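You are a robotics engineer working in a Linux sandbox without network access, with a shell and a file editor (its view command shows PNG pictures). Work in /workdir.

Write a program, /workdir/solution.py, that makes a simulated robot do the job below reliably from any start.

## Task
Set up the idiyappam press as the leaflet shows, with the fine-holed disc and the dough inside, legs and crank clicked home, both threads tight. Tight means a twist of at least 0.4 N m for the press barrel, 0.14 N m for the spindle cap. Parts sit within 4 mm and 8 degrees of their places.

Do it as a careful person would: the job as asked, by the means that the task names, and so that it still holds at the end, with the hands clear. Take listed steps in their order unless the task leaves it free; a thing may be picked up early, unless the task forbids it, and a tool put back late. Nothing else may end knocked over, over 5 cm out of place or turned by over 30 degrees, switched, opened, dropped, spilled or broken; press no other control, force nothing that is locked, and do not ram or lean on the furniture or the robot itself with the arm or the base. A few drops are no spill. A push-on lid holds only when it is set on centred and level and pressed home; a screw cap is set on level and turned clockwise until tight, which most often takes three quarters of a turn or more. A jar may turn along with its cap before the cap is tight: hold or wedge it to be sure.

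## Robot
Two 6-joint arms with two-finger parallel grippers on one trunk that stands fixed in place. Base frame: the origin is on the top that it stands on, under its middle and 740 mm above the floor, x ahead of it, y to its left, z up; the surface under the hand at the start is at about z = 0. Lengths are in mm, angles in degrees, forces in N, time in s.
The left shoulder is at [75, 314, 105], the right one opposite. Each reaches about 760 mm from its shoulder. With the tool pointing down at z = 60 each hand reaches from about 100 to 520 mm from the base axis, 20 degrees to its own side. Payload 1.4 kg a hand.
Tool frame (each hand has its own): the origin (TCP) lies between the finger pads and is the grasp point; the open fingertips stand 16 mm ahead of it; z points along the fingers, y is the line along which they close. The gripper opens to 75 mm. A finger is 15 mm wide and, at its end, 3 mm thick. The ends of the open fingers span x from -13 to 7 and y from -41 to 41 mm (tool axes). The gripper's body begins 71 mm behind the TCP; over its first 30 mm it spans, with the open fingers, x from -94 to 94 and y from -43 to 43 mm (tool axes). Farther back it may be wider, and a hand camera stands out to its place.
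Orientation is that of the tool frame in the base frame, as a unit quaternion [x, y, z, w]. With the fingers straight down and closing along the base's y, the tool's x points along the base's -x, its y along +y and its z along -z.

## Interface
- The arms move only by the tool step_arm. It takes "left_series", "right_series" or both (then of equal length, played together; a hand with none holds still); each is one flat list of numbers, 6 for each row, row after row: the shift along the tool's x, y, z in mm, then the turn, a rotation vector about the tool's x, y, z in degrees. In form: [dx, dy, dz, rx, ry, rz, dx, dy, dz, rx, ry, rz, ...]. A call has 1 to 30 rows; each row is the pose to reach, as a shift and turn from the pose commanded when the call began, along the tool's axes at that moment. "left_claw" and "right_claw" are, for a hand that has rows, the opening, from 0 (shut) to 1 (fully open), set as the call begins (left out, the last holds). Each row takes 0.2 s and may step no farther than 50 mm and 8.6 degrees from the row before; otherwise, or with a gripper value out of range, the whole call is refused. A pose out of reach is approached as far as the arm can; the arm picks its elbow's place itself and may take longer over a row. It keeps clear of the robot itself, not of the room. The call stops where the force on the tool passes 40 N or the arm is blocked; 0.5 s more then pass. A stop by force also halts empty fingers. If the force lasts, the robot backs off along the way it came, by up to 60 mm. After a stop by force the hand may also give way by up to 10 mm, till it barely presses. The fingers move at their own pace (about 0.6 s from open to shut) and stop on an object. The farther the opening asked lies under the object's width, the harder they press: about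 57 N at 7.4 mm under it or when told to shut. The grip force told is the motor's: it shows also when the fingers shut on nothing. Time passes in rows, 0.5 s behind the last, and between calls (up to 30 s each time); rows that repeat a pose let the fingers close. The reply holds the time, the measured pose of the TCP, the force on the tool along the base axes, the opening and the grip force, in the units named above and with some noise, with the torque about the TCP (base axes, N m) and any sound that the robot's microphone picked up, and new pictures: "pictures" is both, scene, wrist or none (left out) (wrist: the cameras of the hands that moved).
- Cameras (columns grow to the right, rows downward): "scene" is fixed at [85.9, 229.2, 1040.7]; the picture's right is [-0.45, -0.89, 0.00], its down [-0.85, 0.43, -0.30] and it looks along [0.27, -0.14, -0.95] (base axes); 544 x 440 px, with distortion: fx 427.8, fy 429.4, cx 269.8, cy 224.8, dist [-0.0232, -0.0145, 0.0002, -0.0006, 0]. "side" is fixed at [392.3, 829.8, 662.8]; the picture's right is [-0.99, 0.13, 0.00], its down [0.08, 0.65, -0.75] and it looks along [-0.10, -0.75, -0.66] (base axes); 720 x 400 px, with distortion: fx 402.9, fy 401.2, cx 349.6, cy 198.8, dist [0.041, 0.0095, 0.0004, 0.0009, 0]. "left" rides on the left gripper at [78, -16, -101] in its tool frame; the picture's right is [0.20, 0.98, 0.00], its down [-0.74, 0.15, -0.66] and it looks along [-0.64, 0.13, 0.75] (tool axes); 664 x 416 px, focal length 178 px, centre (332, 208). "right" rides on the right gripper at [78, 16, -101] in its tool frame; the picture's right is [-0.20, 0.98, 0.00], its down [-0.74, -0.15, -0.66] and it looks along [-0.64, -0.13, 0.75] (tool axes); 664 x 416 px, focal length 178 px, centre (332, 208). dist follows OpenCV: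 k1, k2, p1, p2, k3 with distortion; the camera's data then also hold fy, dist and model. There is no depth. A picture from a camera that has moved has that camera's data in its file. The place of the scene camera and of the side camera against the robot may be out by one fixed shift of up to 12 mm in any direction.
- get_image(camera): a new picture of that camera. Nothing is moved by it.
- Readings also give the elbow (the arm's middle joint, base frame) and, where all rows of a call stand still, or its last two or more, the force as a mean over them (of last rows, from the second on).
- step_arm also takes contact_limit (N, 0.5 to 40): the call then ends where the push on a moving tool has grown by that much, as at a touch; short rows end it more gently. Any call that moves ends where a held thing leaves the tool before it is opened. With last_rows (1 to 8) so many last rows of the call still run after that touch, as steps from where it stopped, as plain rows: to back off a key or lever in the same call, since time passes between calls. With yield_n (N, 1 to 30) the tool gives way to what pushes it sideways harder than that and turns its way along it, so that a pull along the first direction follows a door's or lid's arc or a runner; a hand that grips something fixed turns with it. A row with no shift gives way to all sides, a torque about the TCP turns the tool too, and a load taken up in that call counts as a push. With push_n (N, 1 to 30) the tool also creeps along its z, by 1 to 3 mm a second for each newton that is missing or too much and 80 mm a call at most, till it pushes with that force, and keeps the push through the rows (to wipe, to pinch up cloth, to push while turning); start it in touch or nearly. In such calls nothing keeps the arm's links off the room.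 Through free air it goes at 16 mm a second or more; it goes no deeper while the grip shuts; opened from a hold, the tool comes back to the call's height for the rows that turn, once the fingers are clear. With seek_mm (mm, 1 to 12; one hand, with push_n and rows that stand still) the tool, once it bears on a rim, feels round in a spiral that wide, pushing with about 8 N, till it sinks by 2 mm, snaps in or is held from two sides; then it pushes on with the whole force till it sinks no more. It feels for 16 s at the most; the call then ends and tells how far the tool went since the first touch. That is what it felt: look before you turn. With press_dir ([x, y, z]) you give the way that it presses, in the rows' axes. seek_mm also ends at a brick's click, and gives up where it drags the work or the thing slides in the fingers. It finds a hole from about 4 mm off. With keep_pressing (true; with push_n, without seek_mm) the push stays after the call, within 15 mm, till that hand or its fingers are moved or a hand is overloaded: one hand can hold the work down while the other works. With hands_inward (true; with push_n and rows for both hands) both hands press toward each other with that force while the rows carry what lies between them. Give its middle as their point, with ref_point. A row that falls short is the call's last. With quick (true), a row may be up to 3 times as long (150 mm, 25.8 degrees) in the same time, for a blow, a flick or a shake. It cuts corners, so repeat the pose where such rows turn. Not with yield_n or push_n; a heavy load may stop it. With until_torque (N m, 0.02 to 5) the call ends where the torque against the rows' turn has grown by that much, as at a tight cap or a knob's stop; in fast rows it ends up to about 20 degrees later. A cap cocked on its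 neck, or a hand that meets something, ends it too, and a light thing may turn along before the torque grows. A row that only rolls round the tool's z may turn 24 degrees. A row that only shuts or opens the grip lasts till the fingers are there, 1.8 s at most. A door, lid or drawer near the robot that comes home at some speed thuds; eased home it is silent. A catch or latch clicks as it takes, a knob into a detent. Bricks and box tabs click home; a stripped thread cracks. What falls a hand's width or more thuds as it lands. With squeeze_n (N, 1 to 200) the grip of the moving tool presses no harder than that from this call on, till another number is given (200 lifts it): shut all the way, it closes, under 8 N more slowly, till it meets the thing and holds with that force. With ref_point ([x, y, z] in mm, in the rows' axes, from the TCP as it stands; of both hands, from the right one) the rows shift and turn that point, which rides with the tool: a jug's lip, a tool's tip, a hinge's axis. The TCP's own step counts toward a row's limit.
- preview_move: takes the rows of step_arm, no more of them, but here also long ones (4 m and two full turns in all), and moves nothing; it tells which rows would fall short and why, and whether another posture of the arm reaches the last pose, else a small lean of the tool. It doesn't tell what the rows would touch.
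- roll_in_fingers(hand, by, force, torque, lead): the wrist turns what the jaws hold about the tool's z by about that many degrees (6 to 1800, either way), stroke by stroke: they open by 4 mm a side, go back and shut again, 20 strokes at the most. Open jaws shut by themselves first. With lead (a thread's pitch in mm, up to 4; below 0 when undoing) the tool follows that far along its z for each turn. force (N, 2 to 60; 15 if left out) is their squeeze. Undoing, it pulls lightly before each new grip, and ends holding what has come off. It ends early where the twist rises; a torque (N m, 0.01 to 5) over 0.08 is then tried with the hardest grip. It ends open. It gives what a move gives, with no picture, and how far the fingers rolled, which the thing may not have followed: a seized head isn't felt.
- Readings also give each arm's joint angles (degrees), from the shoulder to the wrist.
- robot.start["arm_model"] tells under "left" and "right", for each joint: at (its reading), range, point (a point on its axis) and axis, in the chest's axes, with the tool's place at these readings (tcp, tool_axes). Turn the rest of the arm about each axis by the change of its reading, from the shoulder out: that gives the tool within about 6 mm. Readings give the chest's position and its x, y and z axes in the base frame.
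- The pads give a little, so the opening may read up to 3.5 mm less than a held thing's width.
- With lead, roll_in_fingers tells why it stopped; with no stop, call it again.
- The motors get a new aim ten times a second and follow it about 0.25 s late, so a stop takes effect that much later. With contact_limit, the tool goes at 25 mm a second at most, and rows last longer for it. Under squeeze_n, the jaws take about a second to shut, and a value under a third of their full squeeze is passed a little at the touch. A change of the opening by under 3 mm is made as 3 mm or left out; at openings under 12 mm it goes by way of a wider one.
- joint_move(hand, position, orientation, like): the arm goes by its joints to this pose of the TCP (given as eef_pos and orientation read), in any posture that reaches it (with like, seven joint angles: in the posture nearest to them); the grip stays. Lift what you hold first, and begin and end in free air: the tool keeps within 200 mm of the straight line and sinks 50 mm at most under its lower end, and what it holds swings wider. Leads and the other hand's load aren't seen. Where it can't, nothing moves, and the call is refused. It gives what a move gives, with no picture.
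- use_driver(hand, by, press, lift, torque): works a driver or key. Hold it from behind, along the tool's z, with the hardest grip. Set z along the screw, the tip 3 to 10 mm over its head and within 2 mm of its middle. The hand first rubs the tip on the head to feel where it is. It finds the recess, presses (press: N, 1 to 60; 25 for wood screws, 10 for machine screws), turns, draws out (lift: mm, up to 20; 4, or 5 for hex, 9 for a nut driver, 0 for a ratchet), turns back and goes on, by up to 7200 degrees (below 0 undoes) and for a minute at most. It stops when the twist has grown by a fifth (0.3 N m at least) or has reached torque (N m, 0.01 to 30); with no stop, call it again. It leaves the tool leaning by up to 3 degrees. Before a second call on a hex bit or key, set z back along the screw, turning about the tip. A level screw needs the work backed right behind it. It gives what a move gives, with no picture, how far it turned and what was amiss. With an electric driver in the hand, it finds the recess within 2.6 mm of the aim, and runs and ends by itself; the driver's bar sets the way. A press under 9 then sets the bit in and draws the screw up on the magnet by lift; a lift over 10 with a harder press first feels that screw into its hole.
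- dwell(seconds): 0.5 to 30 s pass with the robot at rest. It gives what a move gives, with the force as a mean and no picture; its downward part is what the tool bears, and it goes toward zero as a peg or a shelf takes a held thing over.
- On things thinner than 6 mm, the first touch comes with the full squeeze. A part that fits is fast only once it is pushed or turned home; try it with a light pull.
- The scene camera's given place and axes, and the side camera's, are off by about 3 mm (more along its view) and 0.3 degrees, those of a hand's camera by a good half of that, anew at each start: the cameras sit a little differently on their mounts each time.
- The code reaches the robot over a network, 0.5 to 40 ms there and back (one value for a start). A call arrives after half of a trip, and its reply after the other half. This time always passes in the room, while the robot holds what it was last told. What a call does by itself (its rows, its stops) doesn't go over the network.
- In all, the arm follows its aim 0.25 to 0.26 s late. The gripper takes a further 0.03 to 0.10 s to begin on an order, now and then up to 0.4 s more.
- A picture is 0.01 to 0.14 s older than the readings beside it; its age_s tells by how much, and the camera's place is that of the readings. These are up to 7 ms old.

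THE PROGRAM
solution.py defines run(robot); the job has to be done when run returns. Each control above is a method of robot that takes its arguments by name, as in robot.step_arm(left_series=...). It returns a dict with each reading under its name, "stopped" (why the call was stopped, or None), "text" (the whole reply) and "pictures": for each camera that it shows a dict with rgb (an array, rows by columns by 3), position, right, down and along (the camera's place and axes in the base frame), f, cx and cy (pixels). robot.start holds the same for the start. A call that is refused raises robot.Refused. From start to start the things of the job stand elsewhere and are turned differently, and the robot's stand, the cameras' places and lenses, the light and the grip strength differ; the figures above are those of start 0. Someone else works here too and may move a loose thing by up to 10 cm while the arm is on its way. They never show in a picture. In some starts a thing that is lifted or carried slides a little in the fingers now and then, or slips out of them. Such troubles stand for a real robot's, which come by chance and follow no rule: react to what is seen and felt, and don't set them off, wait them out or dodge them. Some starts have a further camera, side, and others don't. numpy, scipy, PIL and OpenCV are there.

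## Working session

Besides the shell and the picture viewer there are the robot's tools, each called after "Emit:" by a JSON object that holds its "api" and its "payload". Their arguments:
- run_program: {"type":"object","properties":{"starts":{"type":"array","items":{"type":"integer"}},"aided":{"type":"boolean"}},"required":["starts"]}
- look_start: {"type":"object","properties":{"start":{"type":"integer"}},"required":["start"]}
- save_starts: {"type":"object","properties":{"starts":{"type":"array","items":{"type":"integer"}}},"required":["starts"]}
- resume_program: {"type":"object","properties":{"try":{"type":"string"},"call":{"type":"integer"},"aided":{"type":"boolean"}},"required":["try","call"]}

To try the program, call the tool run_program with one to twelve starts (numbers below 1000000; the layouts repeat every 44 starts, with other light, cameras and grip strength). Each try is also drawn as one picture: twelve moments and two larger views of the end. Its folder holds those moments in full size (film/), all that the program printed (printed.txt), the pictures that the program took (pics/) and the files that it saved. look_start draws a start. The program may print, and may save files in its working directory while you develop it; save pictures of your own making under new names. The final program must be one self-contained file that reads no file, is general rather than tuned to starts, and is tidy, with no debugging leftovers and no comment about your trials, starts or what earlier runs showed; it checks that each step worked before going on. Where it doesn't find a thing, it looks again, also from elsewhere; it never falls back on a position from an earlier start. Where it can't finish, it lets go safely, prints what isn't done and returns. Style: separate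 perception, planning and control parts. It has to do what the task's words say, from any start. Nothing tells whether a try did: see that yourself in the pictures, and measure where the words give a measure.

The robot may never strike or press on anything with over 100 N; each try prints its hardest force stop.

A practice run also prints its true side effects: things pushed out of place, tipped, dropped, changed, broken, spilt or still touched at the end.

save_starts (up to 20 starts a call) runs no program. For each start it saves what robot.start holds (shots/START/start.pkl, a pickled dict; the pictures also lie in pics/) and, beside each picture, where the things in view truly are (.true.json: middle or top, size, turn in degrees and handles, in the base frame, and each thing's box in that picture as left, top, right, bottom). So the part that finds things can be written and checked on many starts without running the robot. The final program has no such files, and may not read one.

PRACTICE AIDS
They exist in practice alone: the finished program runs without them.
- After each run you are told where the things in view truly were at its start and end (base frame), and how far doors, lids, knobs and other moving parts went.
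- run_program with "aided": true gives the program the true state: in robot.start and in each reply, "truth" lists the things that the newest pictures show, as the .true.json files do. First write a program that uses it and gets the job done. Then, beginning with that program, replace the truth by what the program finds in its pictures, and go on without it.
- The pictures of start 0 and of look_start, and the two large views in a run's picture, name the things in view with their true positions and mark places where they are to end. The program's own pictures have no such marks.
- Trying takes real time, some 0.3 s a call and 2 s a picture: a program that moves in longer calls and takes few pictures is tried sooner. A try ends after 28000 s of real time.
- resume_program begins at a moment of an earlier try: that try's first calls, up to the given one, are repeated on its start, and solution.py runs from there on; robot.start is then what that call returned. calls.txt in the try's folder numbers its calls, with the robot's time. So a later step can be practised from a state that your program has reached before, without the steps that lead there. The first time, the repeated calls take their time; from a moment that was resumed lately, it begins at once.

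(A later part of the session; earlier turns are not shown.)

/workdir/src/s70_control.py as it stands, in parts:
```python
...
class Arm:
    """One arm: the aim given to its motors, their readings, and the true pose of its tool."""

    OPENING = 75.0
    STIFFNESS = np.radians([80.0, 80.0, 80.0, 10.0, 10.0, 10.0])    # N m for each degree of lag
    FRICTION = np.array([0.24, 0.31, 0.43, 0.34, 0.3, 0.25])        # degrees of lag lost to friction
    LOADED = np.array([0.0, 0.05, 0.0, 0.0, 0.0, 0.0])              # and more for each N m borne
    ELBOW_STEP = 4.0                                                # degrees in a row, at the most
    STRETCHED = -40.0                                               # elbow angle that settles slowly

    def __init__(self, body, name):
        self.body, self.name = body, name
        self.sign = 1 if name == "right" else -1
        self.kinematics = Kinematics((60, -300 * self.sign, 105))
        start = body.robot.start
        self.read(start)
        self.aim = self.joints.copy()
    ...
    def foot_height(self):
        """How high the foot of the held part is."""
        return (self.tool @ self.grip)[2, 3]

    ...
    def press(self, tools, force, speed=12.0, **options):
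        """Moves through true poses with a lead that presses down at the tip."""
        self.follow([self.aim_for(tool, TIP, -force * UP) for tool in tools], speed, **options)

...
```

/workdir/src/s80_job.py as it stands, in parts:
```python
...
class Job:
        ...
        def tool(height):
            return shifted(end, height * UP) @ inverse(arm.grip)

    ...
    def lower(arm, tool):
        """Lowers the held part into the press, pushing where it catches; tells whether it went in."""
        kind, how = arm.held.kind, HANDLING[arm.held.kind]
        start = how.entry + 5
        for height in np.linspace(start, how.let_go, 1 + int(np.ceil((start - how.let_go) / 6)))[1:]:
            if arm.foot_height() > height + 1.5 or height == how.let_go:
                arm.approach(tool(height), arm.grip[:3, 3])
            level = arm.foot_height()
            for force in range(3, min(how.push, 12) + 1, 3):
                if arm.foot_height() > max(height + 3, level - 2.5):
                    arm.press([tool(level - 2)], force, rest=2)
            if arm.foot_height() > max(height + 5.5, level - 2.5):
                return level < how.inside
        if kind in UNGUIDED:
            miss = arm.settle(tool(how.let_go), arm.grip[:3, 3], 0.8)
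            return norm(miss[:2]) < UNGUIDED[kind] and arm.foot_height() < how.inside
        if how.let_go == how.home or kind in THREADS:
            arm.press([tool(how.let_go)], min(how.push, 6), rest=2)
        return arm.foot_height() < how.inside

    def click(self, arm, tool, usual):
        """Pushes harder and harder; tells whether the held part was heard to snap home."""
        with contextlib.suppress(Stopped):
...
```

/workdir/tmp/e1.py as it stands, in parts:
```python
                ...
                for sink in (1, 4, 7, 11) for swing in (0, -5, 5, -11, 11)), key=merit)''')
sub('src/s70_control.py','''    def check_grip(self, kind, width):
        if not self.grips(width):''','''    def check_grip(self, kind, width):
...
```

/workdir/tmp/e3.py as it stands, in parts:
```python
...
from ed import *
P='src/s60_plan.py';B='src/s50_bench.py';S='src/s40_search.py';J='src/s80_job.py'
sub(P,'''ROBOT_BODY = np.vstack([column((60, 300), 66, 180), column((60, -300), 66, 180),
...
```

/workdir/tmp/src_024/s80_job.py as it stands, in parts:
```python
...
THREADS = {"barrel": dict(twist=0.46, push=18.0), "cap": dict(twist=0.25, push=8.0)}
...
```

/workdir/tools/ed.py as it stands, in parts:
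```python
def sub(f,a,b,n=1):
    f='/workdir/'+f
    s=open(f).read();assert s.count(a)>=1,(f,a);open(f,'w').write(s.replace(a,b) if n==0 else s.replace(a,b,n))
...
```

```bash
cd /workdir && export OMP_NUM_THREADS=1 && python - <<'E'
import sys; sys.path.insert(0,'tools')
from ed import sub
sub('src/s70_control.py','''    STRETCHED = -40.0  ''','''    LEAST_GRIP = 2.5                                                # N, to bear the dough safely
    STRETCHED = -40.0  ''')
E
python tools/build.py final && cp solution.py tmp/final_070.py && cp -r src tmp/src_070 && diff tmp/final_060.py solution.py; awk 'length>110' solution.py | head; python -m py_compile solution.py; wc -l solution.py
```

```text
364c364
<     "squeezed dough": Shape([Prism(15.5, 3.5, 51, "pale", [(3.6, 0), (-3.6, 0)])]),
---
>     "squeezed dough": Shape([Prism(16.1, 3.5, 51, "pale", [(3.0, 0), (-3.0, 0)])]),
436c436
<     "dough": Handling(46, 31.5, 55, 48, 0.07, 179, 160, 149, 99, squeeze=4),
---
>     "dough": Handling(46, 32, 55, 48, 0.07, 179, 160, 149, 99, squeeze=2),
1796a1797
>     LEAST_GRIP = 2.5                                                # N, to bear the dough safely
1833c1834
<         self.gap = float(value("finger_gap"))
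---
>         self.gap, self.grip_force = float(value("finger_gap")), float(value("grasp_force"))
1883a1885,1892
>     def pinch(self, how):
>         """Shuts the fingers; a gentle grip that ends too weak is taken anew, for tightening it would jerk."""
>         self.set_fingers(0, how.squeeze)
>         for _ in range(5):
>             if self.grip_force < self.LEAST_GRIP:
>                 self.set_fingers(how.opening, how.squeeze)
>                 self.set_fingers(0, how.squeeze)
> 
2159c2168
<             arm.set_fingers(0, how.squeeze)
---
>             arm.pinch(how)
2417 solution.py
```

Emit:
{"api": "run_program", "payload": {"starts": [1074,1085,1096,1107,1123]}}

```text
start 1074: the program ran to its end; ended at 1119 s after 697 calls; force stops 0; side effects: none; picture: runs/070_start1074/film.png
truly, at the start (base frame, mm): round press board middle [354.0, 161.0, 10.0], turned -76.0 degrees; noodle dish middle [300.0, 550.0, 14.0], turned -100.0 degrees; three-cornered bracket middle [279.0, 399.0, 15.0], turned -100.0 degrees; fine-holed disc middle [268.0, -96.0, 16.0], turned -91.0 degrees; rice dough roll middle [358.0, -9.0, 31.0], turned -91.0 degrees; brass piston middle [353.0, -87.0, 16.0], turned -91.0 degrees; press leg middle [440.0, 546.0, 54.0], turned -100.0 degrees; press leg middle [430.0, 492.0, 54.0], turned -100.0 degrees; press leg middle [420.0, 437.0, 54.0], turned -100.0 degrees; press barrel middle [443.0, -34.0, 44.0], turned -91.0 degrees; spindle cap middle [442.0, -148.0, 39.0], turned -91.0 degrees; press crank middle [352.0, -194.0, 23.0], turned -91.0 degrees; slotted disc middle [267.0, -176.0, 16.0], turned -91.0 degrees; dark tray middle [357.0, -117.0, 7.0], turned -91.0 degrees; dark tray middle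 [325.0, 460.0, 10.0], turned -100.0 degrees; star-holed disc middle [268.0, -16.0, 16.0], turned -91.0 degrees
truly, at the end (base frame, mm): round press board middle [353.0, 161.0, 10.0], turned -78.0 degrees; noodle dish middle [353.0, 161.0, 30.0], turned -160.0 degrees; three-cornered bracket middle [348.0, 146.0, 101.0], turned 161.0 degrees; fine-holed disc middle [353.0, 161.0, 97.0], turned -56.0 degrees; rice dough roll middle [354.0, 160.0, 126.0], turned -71.0 degrees; brass piston middle [353.0, 161.0, 165.0], turned -62.0 degrees; press leg middle [312.0, 207.0, 54.0], turned -157.0 degrees; press leg middle [334.0, 102.0, 54.0], turned -152.0 degrees; press leg middle [414.0, 174.0, 54.0], turned -129.0 degrees; press barrel middle [356.0, 139.0, 139.0], turned -82.0 degrees; spindle cap middle [353.0, 161.0, 204.0], turned -82.0 degrees; press crank middle [359.0, 134.0, 246.0], turned -77.0 degrees; dark tray middle [325.0, 460.0, 10.0], turned -100.0 degrees
Setback (set in the bracket): stopped in row 6 (left hand): the held thing left the tool; the commanded pose is now the measured one
The press is set up.

start 1085: the program ran to its end; ended at 1107 s after 680 calls; force stops 0; side effects: none; picture: runs/070_start1085/film.png
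truly, at the start (base frame, mm): round press board middle [360.0, 63.0, 10.0], turned -74.0 degrees; noodle dish middle [276.0, 466.0, 14.0], turned -103.0 degrees; three-cornered bracket middle [248.0, 316.0, 15.0], turned -103.0 degrees; fine-holed disc middle [244.0, -189.0, 16.0], turned -93.0 degrees; rice dough roll middle [337.0, -105.0, 31.0], turned -93.0 degrees; brass piston middle [329.0, -183.0, 16.0], turned -93.0 degrees; press leg middle [415.0, 455.0, 54.0], turned -103.0 degrees; press leg middle [403.0, 402.0, 54.0], turned -103.0 degrees; press leg middle [391.0, 348.0, 54.0], turned -103.0 degrees; press barrel middle [421.0, -133.0, 44.0], turned -93.0 degrees; spindle cap middle [416.0, -247.0, 39.0], turned -93.0 degrees; press crank middle [324.0, -290.0, 23.0], turned -93.0 degrees; dark tray middle [333.0, -213.0, 7.0], turned -93.0 degrees; dark tray middle [297.0, 375.0, 10.0], turned -103.0 degrees; slotted disc middle [240.0, -269.0, 16.0], turned -93.0 degrees; star-holed disc middle [247.0, -109.0, 16.0], turned -93.0 degrees
truly, at the end (base frame, mm): round press board middle [361.0, 63.0, 10.0], turned -77.0 degrees; noodle dish middle [359.0, 65.0, 30.0], turned -155.0 degrees; three-cornered bracket middle [356.0, 49.0, 101.0], turned 162.0 degrees; fine-holed disc middle [361.0, 63.0, 97.0], turned -65.0 degrees; press leg middle [319.0, 109.0, 54.0], turned -168.0 degrees; press leg middle [343.0, 4.0, 54.0], turned -155.0 degrees; press leg middle [421.0, 77.0, 54.0], turned -147.0 degrees; press barrel middle [364.0, 42.0, 139.0], turned -81.0 degrees; spindle cap middle [361.0, 63.0, 204.0], turned -67.0 degrees; press crank middle [367.0, 37.0, 246.0], turned -77.0 degrees; dark tray middle [297.0, 375.0, 10.0], turned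 -103.0 degrees; slotted disc middle [240.0, -269.0, 16.0], turned -93.0 degrees
The press is set up.

start 1096: the program ran to its end; ended at 1638 s after 900 calls; force stops 0; side effects: none; picture: runs/070_start1096/film.png
truly, at the start (base frame, mm): round press board middle [306.0, -142.0, 10.0], turned -88.0 degrees; noodle dish middle [315.0, 265.0, 14.0], turned -117.0 degrees; three-cornered bracket middle [252.0, 126.0, 15.0], turned -117.0 degrees; fine-holed disc middle [244.0, -377.0, 16.0], turned -96.0 degrees; rice dough roll middle [343.0, -299.0, 31.0], turned -96.0 degrees; brass piston middle [329.0, -377.0, 16.0], turned -96.0 degrees; press leg middle [448.0, 221.0, 54.0], turned -117.0 degrees; press leg middle [423.0, 172.0, 54.0], turned -117.0 degrees; press leg middle [398.0, 123.0, 54.0], turned -117.0 degrees; press barrel middle [425.0, -333.0, 44.0], turned -96.0 degrees; spindle cap middle [412.0, -446.0, 39.0], turned -96.0 degrees; press crank middle [318.0, -483.0, 23.0], turned -96.0 degrees; dark tray middle [331.0, -407.0, 7.0], turned -96.0 degrees; star-holed disc middle [252.0, -298.0, 16.0], turned -96.0 degrees; dark tray middle [313.0, 171.0, 10.0], turned -117.0 degrees; slotted disc middle [235.0, -457.0, 16.0], turned -96.0 degrees
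truly, at the end (base frame, mm): round press board middle [304.0, -142.0, 10.0], turned -90.0 degrees; noodle dish middle [303.0, -142.0, 30.0], turned -126.0 degrees; three-cornered bracket middle [296.0, -156.0, 101.0], turned 149.0 degrees; fine-holed disc middle [304.0, -143.0, 97.0], turned -41.0 degrees; rice dough roll middle [305.0, -142.0, 126.0], turned 119.0 degrees; brass piston middle [304.0, -143.0, 165.0], turned -49.0 degrees; press leg middle [273.0, -89.0, 54.0], turned -169.0 degrees; press leg middle [273.0, -196.0, 54.0], turned -166.0 degrees; press leg middle [366.0, -143.0, 54.0], turned -143.0 degrees; press barrel middle [304.0, -164.0, 139.0], turned -91.0 degrees; spindle cap middle [304.0, -143.0, 204.0], turned -41.0 degrees; press crank middle [304.0, -170.0, 246.0], turned -90.0 degrees; slotted disc middle [223.0, -459.0, 16.0], turned -96.0 degrees; star-holed disc middle [189.0, -318.0, 9.0], turned -93.0 degrees; dark tray middle [331.0, -407.0, 7.0], turned -96.0 degrees
Setback (set in the barrel): the barrel does not show in its place
Setback (set in the barrel): the barrel had to be put down and must be taken anew
Setback (set in the dough): the dough had to be put down and must be taken anew
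Setback (set in the dough): the dough had to be put down and must be taken anew
The press is set up.

start 1107: the program ran to its end; ended at 1054 s after 650 calls; force stops 0; side effects: none; picture: runs/070_start1107/film.png
truly, at the start (base frame, mm): round press board middle [357.0, 170.0, 10.0], turned -90.0 degrees; noodle dish middle [287.0, 530.0, 14.0], turned -81.0 degrees; three-cornered bracket middle [317.0, 380.0, 15.0], turned -81.0 degrees; fine-holed disc middle [263.0, -79.0, 16.0], turned -94.0 degrees; rice dough roll middle [359.0, 2.0, 31.0], turned -94.0 degrees; brass piston middle [349.0, -75.0, 16.0], turned -94.0 degrees; press leg middle [420.0, 572.0, 54.0], turned -81.0 degrees; press leg middle [429.0, 518.0, 54.0], turned -81.0 degrees; press leg middle [438.0, 463.0, 54.0], turned -81.0 degrees; press barrel middle [442.0, -28.0, 44.0], turned -94.0 degrees; spindle cap middle [434.0, -142.0, 39.0], turned -94.0 degrees; press crank middle [341.0, -182.0, 23.0], turned -94.0 degrees; slotted disc middle [257.0, -159.0, 16.0], turned -94.0 degrees; dark tray middle [351.0, -106.0, 7.0], turned -94.0 degrees; dark tray middle [340.0, 452.0, 10.0], turned -81.0 degrees; star-holed disc middle [269.0, 1.0, 16.0], turned -94.0 degrees
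truly, at the end (base frame, mm): round press board middle [355.0, 170.0, 10.0], turned -95.0 degrees; noodle dish middle [356.0, 171.0, 30.0], turned -150.0 degrees; three-cornered bracket middle [370.0, 169.0, 101.0], turned -95.0 degrees; fine-holed disc middle [355.0, 171.0, 97.0], turned -60.0 degrees; rice dough roll middle [355.0, 170.0, 126.0], turned -73.0 degrees; brass piston middle [355.0, 170.0, 165.0], turned -66.0 degrees; press leg middle [417.0, 166.0, 54.0], turned -156.0 degrees; press leg middle [328.0, 226.0, 54.0], turned -130.0 degrees; press leg middle [320.0, 119.0, 54.0], turned -140.0 degrees; press barrel middle [351.0, 150.0, 139.0], turned -98.0 degrees; spindle cap middle [354.0, 171.0, 204.0], turned -83.0 degrees; press crank middle [352.0, 144.0, 246.0], turned -95.0 degrees; dark tray middle [340.0, 452.0, 10.0], turned -81.0 degrees
The press is set up.

start 1123: the program ran to its end; ended at 1478 s after 854 calls; force stops 0; side effects: none; picture: runs/070_start1123/film.png
truly, at the start (base frame, mm): round press board middle [315.0, -192.0, 10.0], turned -82.0 degrees; noodle dish middle [279.0, 214.0, 14.0], turned -100.0 degrees; three-cornered bracket middle [259.0, 62.0, 15.0], turned -100.0 degrees; fine-holed disc middle [231.0, -439.0, 16.0], turned -96.0 degrees; rice dough roll middle [330.0, -361.0, 31.0], turned -96.0 degrees; brass piston middle [316.0, -438.0, 16.0], turned -96.0 degrees; press leg middle [419.0, 210.0, 54.0], turned -100.0 degrees; press leg middle [409.0, 156.0, 54.0], turned -100.0 degrees; press leg middle [400.0, 101.0, 54.0], turned -100.0 degrees; press barrel middle [412.0, -395.0, 44.0], turned -96.0 degrees; spindle cap middle [399.0, -508.0, 39.0], turned -96.0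 degrees; press crank middle [304.0, -545.0, 23.0], turned -96.0 degrees; slotted disc middle [222.0, -518.0, 16.0], turned -96.0 degrees; dark tray middle [304.0, 123.0, 10.0], turned -100.0 degrees; dark tray middle [318.0, -469.0, 7.0], turned -96.0 degrees; star-holed disc middle [240.0, -359.0, 16.0], turned -96.0 degrees
truly, at the end (base frame, mm): round press board middle [289.0, -208.0, 10.0], turned -95.0 degrees; noodle dish middle [289.0, -208.0, 30.0], turned -87.0 degrees; three-cornered bracket middle [304.0, -209.0, 101.0], turned -95.0 degrees; fine-holed disc middle [288.0, -208.0, 97.0], turned -41.0 degrees; rice dough roll middle [289.0, -208.0, 126.0], turned -63.0 degrees; brass piston middle [288.0, -207.0, 165.0], turned -48.0 degrees; press leg middle [262.0, -152.0, 54.0], turned -155.0 degrees; press leg middle [253.0, -259.0, 54.0], turned -151.0 degrees; press leg middle [350.0, -213.0, 54.0], turned -142.0 degrees; press barrel middle [285.0, -229.0, 139.0], turned -100.0 degrees; spindle cap middle [289.0, -208.0, 204.0], turned -44.0 degrees; press crank middle [286.0, -235.0, 246.0], turned -95.0 degrees; slotted disc middle [222.0, -518.0, 16.0], turned -96.0 degrees; star-holed disc middle [240.0, -359.0, 16.0], turned -96.0 degrees; dark tray middle [318.0, -469.0, 7.0], turned -96.0 degrees
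Setback (set in leg 2): a pose was out of reach
Setback (set in leg 2): the press is not where it was
Setback (set in the bracket): stopped in row 4 (right hand): the held thing left the tool; the commanded pose is now the measured one
The press is set up.
```

View /workdir/runs/070_start1096/film.png

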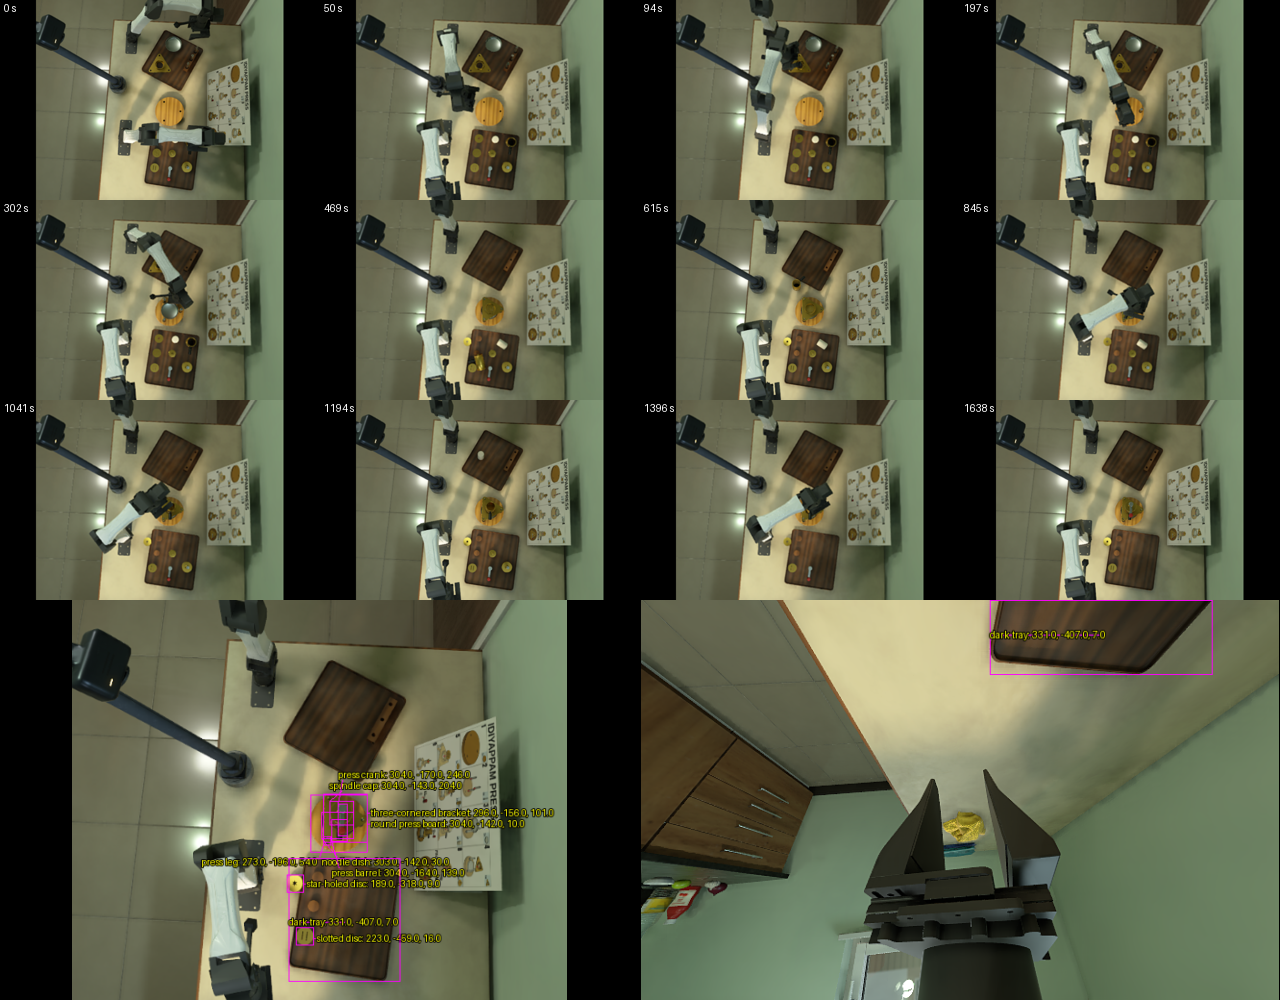

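View /workdir/runs/070_start1123/film.png

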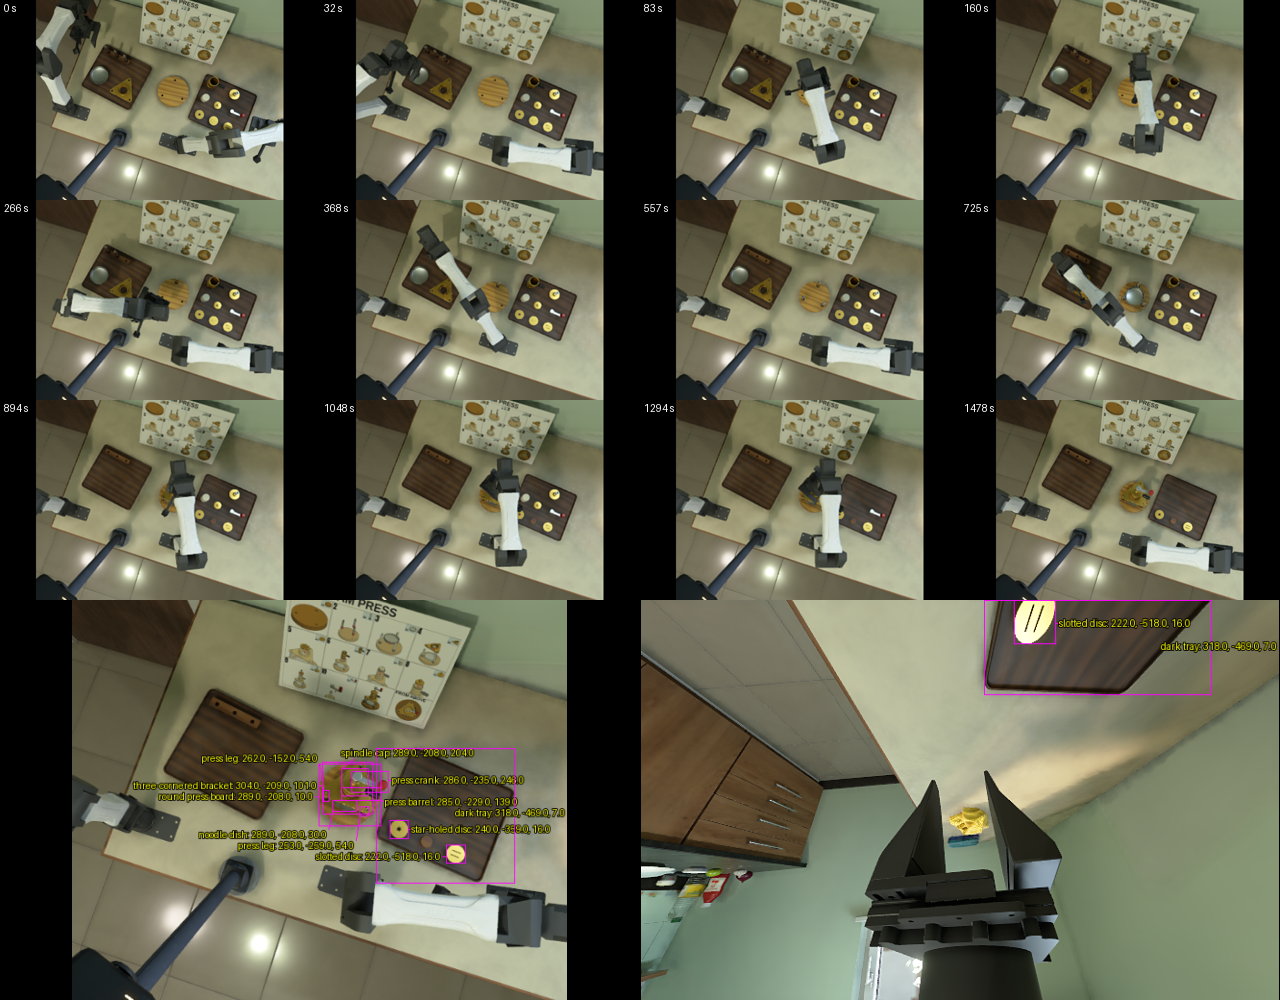

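```bash
cd /workdir; ls runs/070_start1096 runs/070_start1096/film; ls runs/070_start1096/pics | wc -l; ls runs/070_start1096/pics | grep scene | head -20; head -3 runs/070_start1096/calls.txt | cut -c1-250
```

```text
runs/070_start1096:
calls.txt
film
film.png
pics
printed.txt
solution.py

runs/070_start1096/film:
00_0s.png
01_50s.png
02_94s.png
03_197s.png
04_302s.png
05_469s.png
06_615s.png
07_845s.png
08_1041s.png
09_1194s.png
10_1396s.png
11_1638s.png
310
000_scene.json
000_scene.png
001_scene.json
001_scene.png
008_scene.json
008_scene.png
314_scene.json
314_scene.png
380_scene.json
380_scene.png
629_scene.json
629_scene.png
693_scene.json
693_scene.png
1 0.1 s get_image
2 10.6 s joint_move
3 13.8 s step_arm
```

```bash
cd /workdir && ls runs/070_start1096/pics | grep png | awk -F_ '$1>=255 && $1<=316' | tr '\n' ' '; echo; sed -n 270,314p runs/070_start1096/calls.txt | awk '{printf "%s:%s:%s ", $1,$2,$4}'; echo; ls runs/070_start1123/pics | grep png | awk -F_ '$1>=55 && $1<=200' | tr '\n' ' '; grep -n "def confirm" -A32 src/s50_bench.py
```

```text
255_right.png 259_right.png 265_right.png 268_right.png 280_right.png 284_left.png 287_left.png 289_left.png 291_left.png 293_left.png 296_left.png 300_right.png 302_right.png 304_right.png 306_right.png 308_right.png 311_right.png 314_scene.png 
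270:455.6:step_arm 271:455.6:get_image 272:458.3:step_arm 273:458.3:get_image 274:461.3:step_arm 275:462.7:step_arm 276:462.7:get_image 277:468.9:step_arm 278:469.0:get_image 279:502.5:step_arm 280:502.6:get_image 281:503.8:step_arm 282:505.0:step_arm 283:506.1:step_arm 284:506.2:get_image 285:507.4:step_arm 286:508.3:step_arm 287:510.1:step_arm 288:511.8:step_arm 289:519.4:step_arm 290:526.0:step_arm 291:527.1:step_arm 292:527.1:get_image 293:528.7:step_arm 294:529.6:step_arm 295:530.6:step_arm 296:531.7:step_arm 297:532.6:step_arm 298:533.6:step_arm 299:534.6:step_arm 300:535.5:step_arm 301:536.5:step_arm 302:537.4:step_arm 303:538.4:step_arm 304:540.1:step_arm 305:541.6:step_arm 306:543.2:step_arm 307:549.9:step_arm 308:551.3:step_arm 309:557.5:step_arm 310:557.6:get_image 311:560.2:step_arm 312:560.3:get_image 313:562.9:step_arm 314:562.9:get_image 
055_right.png 058_right.png 060_right.png 066_right.png 071_right.png 079_right.png 082_right.png 096_right.png 099_right.png 104_right.png 113_right.png 116_right.png 126_right.png 129_right.png 139_right.png 158_left.png 160_left.png 162_left.png 164_left.png 166_left.png 170_left.png 173_right.png 176_right.png 178_right.png 180_right.png 182_right.png 185_right.png 187_scene.png 192_right.png 196_right.png 296:    def confirm(self, view, part):
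297-        """Checks the part that was seated last; one that has not clicked must show in its place."""
298-        self.press.remove(part)
299-        self.sight(view, self.press, PRESS_PLAY, [part])
300-        seen = Thing(part.kind, self.seat_of(part))
301-        quality = self.sight_fitted(view, seen)
302-        off = norm((seen.place - self.seat_of(part)[:3, 3])[:2]) > 2.8
303-        if quality < INSIDE.get(part.kind, FOUND) and part.kind not in CLICKING:
304-            raise Setback(f"the {part.kind} does not show in its place")
305-        if off and part.kind == "dish":
306-            self.loose.append(seen)
307-            raise Setback("the dish sits off its place")
308-        self.seat(part)
309-        if quality > SEEN and not off and part.kind != "leg":
310-            part.pose = upright((*seen.place[:2], part.place[2]), yaw_of(seen.pose))
311-
312-    def find_inside(self, view, kind):
313-        """Tells whether a part has fallen into its place; one that has to click is still loose there."""
314-        part = self.seated(kind)
315-        turns = np.arange(0, part.shape.period or 1, 15)
316-        if self.sight_fitted(view, part, turns) < INSIDE.get(kind, FOUND):
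317-            return False
318-        if kind in CLICKING:
319-            part.pose = upright(part.place, yaw_of(part.pose))
320-            self.loose.append(part)
321-        else:
322-            self.seat(part)
323-            self.confirm(view, part)
324-        return True
325-
326-
327-def sight_held(view, kind, grip, doubt):
328-    """Fits a part in the fingers as it was taken, and as it may have slid or swung since.
```

```bash
cd /workdir && python - <<'E'
import os,cv2,numpy as np
def sheet(run,lo,hi,out,cols=3,skip=()):
    d=f'runs/{run}/pics'
    fs=sorted(f for f in os.listdir(d) if f.endswith('.png') and lo<=int(f[:3])<=hi and 'scene' not in f)
    ims=[]
    for f in fs:
        im=cv2.imread(f'{d}/{f}')[60:400,130:530].copy(); cv2.putText(im,f[:-4],(5,20),0,.6,(0,255,255),2); ims.append(im)
    while len(ims)%cols: ims.append(ims[0]*0)
    cv2.imwrite(out,np.vstack([np.hstack(ims[i:i+cols]) for i in range(0,len(ims),cols)]))
    print(fs)
sheet('070_start1096',240,280,'tmp/a.png')
sheet('070_start1123',95,140,'tmp/b.png')
E
awk '$1>=232 && $1<=264 {printf "%s:%s:%s ", $1,$2,substr($4,1,3)}' runs/070_start1096/calls.txt; echo;  awk '$1>=92 && $1<=156 {printf "%s:%s:%s ", $1,$2,substr($4,1,3)}' runs/070_start1123/calls.txt
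```

```text
['244_right.png', '247_right.png', '252_right.png', '255_right.png', '259_right.png', '265_right.png', '268_right.png', '280_right.png']
['096_right.png', '099_right.png', '104_right.png', '113_right.png', '116_right.png', '126_right.png', '129_right.png', '139_right.png']
232:391.6:ste 233:391.6:get 234:393.3:ste 235:394.2:ste 236:394.2:get 237:395.8:ste 238:396.8:ste 239:397.9:ste 240:399.1:ste 241:400.2:ste 242:401.4:ste 243:402.5:ste 244:403.7:ste 245:405.4:ste 246:406.6:ste 247:406.6:get 248:408.4:ste 249:412.4:ste 250:418.6:ste 251:418.6:get 252:421.2:ste 253:421.3:get 254:424.1:ste 255:424.1:get 256:427.6:ste 257:427.6:get 258:429.4:ste 259:429.4:get 260:432.9:ste 261:434.2:ste 262:434.2:get 263:440.2:ste 264:444.7:ste 
92:193.6:get 93:194.9:ste 94:196.1:ste 95:196.1:get 96:197.4:ste 97:198.6:ste 98:199.5:ste 99:201.1:ste 100:201.9:ste 101:203.2:ste 102:204.0:joi 103:205.2:ste 104:205.2:get 105:206.6:ste 106:207.6:ste 107:207.6:get 108:209.0:ste 109:210.0:ste 110:211.3:ste 111:212.1:ste 112:213.8:ste 113:214.6:joi 114:220.5:ste 115:221.8:ste 116:221.9:get 117:223.5:ste 118:224.5:ste 119:225.4:ste 120:226.4:ste 121:227.3:ste 122:228.3:ste 123:229.3:ste 124:230.6:ste 125:231.6:ste 126:232.7:ste 127:233.7:ste 128:235.4:ste 129:237.4:ste 130:244.0:ste 131:244.9:ste 132:251.6:ste 133:251.7:get 134:254.5:ste 135:254.6:get 136:257.2:ste 137:257.2:get 138:259.9:ste 139:259.9:get 140:263.6:ste 141:263.6:get 142:266.2:ste 143:267.6:ste 144:267.6:get 145:273.9:ste 146:278.3:ste 147:278.4:get 148:281.0:ste 149:281.0:get 150:283.9:ste 151:283.9:get 152:289.4:ste 153:289.5:get 154:292.3:ste 155:292.4:get 156:296.6:ste 
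```

View /workdir/tmp/a.png

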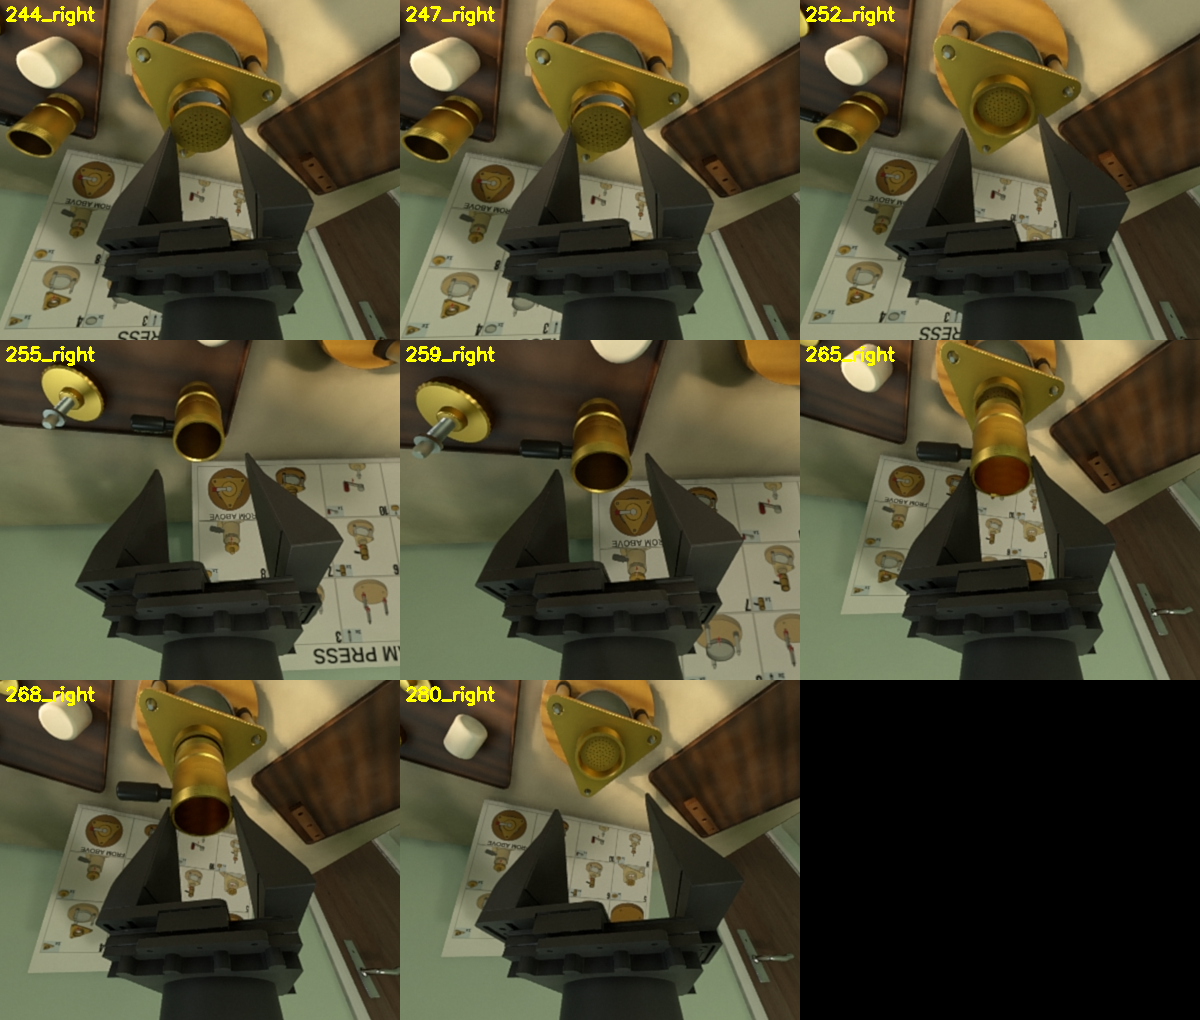

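View /workdir/tmp/b.png

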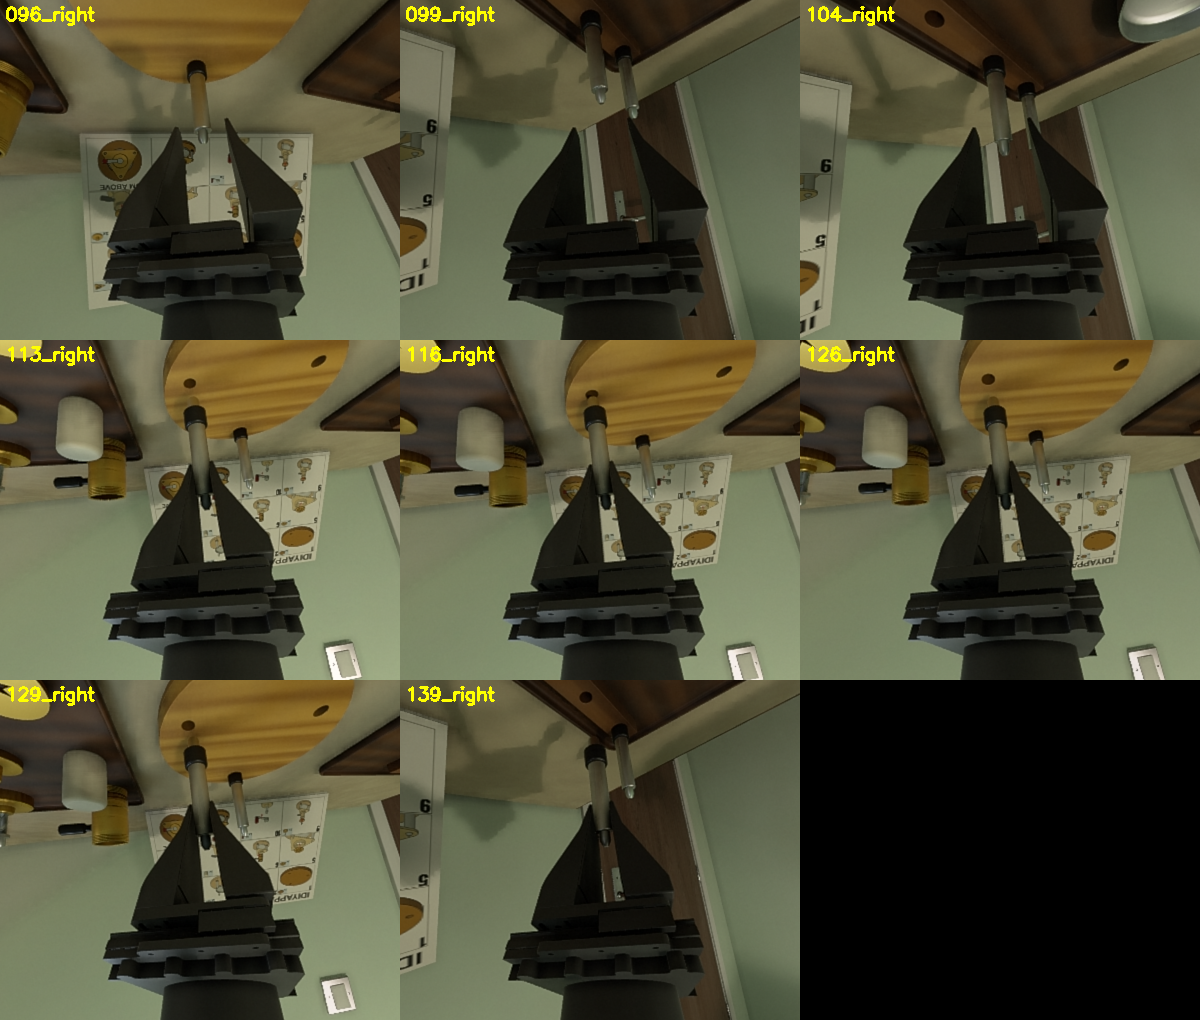

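```bash
cd /workdir && export OMP_NUM_THREADS=1 && cp tmp/final_070.py solution.py && cat >> solution.py <<'E'


_play = Arm.play
def play(self, aims, gap=None, **o):
    _play(self, aims, gap, **o)
    if self.held and self.held.kind == "barrel" and self.foot_height() < 135:
        p = (self.tool @ self.grip)
        print(f"foot {p[:3,3].round(1)} axis {p[:2,2].round(3)} F {self.force} gap {self.gap}", sys._getframe(2).f_code.co_name)
import sys
Arm.play = play
_let = Arm.let_go
def let_go(self, gap, ease_off=True):
    if self.held and self.held.kind == "barrel":
        r = self.body.robot.get_image(camera=self.name)
        print([(t['name'], t['centre'], t['tilt']) for t in r.get('truth', []) if t['name'] in ('press barrel', 'round press board')])
        print("grip", self.grip[:3, 3].round(1), self.taken[:3, 3].round(1))
        _let(self, gap, ease_off)
        r = self.body.robot.get_image(camera=self.name)
        print([(t['name'], t['centre'], t['tilt']) for t in r.get('truth', []) if t['name'] in ('press barrel',)])
        raise SystemExit
    _let(self, gap, ease_off)
Arm.let_go = let_go
_run = run
def run(robot):
    try: _run(robot)
    except SystemExit: pass
E
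grep -n "def picture" -A8 src/s70_control.py
```

```text
273:    def picture(self, camera):
274-        return self.robot.get_image(camera=camera)["pictures"][camera]
275-
276-    def scene(self):
277-        return View(self.picture("scene"), self.scene_rig)
```

Emit:
{"api": "run_program", "payload": {"starts": [1096], "aided": true}}

```text
start 1096: the program ran to its end; ended at 647 s after 358 calls; force stops 0; side effects: none; picture: runs/071_start1096/film.png
truly, at the start (base frame, mm): round press board middle [306.0, -142.0, 10.0], turned -88.0 degrees; noodle dish middle [315.0, 265.0, 14.0], turned -117.0 degrees; three-cornered bracket middle [252.0, 126.0, 15.0], turned -117.0 degrees; fine-holed disc middle [244.0, -377.0, 16.0], turned -96.0 degrees; rice dough roll middle [343.0, -299.0, 31.0], turned -96.0 degrees; brass piston middle [329.0, -377.0, 16.0], turned -96.0 degrees; press leg middle [448.0, 221.0, 54.0], turned -117.0 degrees; press leg middle [423.0, 172.0, 54.0], turned -117.0 degrees; press leg middle [398.0, 123.0, 54.0], turned -117.0 degrees; press barrel middle [425.0, -333.0, 44.0], turned -96.0 degrees; spindle cap middle [412.0, -446.0, 39.0], turned -96.0 degrees; press crank middle [318.0, -483.0, 23.0], turned -96.0 degrees; dark tray middle [331.0, -407.0, 7.0], turned -96.0 degrees; star-holed disc middle [252.0, -298.0, 16.0], turned -96.0 degrees; dark tray middle [313.0, 171.0, 10.0], turned -117.0 degrees; slotted disc middle [235.0, -457.0, 16.0], turned -96.0 degrees
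truly, at the end (base frame, mm): round press board middle [306.0, -142.0, 10.0], turned -88.0 degrees; noodle dish middle [307.0, -142.0, 30.0], turned -123.0 degrees; three-cornered bracket middle [299.0, -155.0, 101.0], turned 152.0 degrees; fine-holed disc middle [307.0, -141.0, 97.0], turned -40.0 degrees; rice dough roll middle [343.0, -299.0, 31.0], turned -96.0 degrees; brass piston middle [329.0, -377.0, 16.0], turned -96.0 degrees; press leg middle [273.0, -89.0, 54.0], turned -166.0 degrees; press leg middle [277.0, -197.0, 54.0], turned -164.0 degrees; press leg middle [368.0, -139.0, 54.0], turned -141.0 degrees; press barrel middle [311.0, -162.0, 145.0], turned -79.0 degrees; spindle cap middle [412.0, -446.0, 39.0], turned -96.0 degrees; press crank middle [318.0, -483.0, 23.0], turned -96.0 degrees; star-holed disc middle [252.0, -298.0, 16.0], turned -96.0 degrees; dark tray middle [331.0, -407.0, 7.0], turned -96.0 degrees; press leaflet middle [619.0, -112.0, 133.0], turned -90.0 degrees; dark tray middle [313.0, 171.0, 10.0], turned -117.0 degrees
Setback (set in the bracket): stopped in row 7 (right hand): the held thing left the tool; the commanded pose is now the measured one
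Setback (set in the bracket): stopped in row 8 (right hand): the held thing left the tool; the commanded pose is now the measured one
foot [ 423.8 -319.2   44.8] axis [ 0.01  -0.005] F [-1.  -0.6 -5.5] gap 47.2 go
foot [ 306.6 -149.7  130.2] axis [-0.01  -0.011] F [ 0.7  0.1 -0.4] gap 47.0 travel
foot [ 306.4 -149.2  119.5] axis [ 0.004 -0.   ] F [-3.5 -1.6 -5.8] gap 47.0 approach
foot [ 307.8 -148.5  117.5] axis [-0.008 -0.005] F [4.8 2.4 0.2] gap 47.0 approach
foot [ 307.  -148.4  111.8] axis [ 0.    -0.013] F [5.  1.8 0.1] gap 47.0 approach
foot [ 307.1 -148.1  106.5] axis [-0.009 -0.008] F [3.2 1.7 0.5] gap 47.0 approach
foot [ 304.5 -148.6  104.8] axis [ 0.002 -0.002] F [-1.  -1.8 -0.1] gap 47.0 press
[('round press board', [306.0, -142.0, 10.0], 0), ('press barrel', [311.0, -162.0, 145.0], 0)]
grip [ 7.4 -0.4 79.8] [10.4 -0.  78.5]
foot [ 304.8 -148.4  105.2] axis [-0.    -0.002] F [ 0.6  1.1 -0.8] gap 47.0 press
[('press barrel', [311.0, -162.0, 145.0], 0)]
```

```bash
cd /workdir && export OMP_NUM_THREADS=1 && python - <<'E'
import sys; sys.path.insert(0,'tools')
from ed import sub
sub('src/s80_job.py','''            arm.press([tool(how.let_go)], min(how.push, 6), rest=2)
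        return arm.foot_height() < how.inside
''','''            arm.press([tool(how.let_go)], min(how.push, 6), rest=2)
        if kind in THREADS and level > how.let_go + 3:     # it has caught, so it must be felt to drop in
            return arm.foot_height() < min(how.inside, level - 0.6 * (how.entry - how.let_go))
        return arm.foot_height() < how.inside
''')
E
python tools/build.py final && cp solution.py tmp/final_072.py && cp -r src tmp/src_072 && diff tmp/final_070.py solution.py; awk 'length>110' solution.py | head; python -m py_compile solution.py
```

```text
2263a2264,2265
>         if kind in THREADS and level > how.let_go + 3:     # it has caught, so it must be felt to drop in
>             return arm.foot_height() < min(how.inside, level - 0.6 * (how.entry - how.let_go))
```

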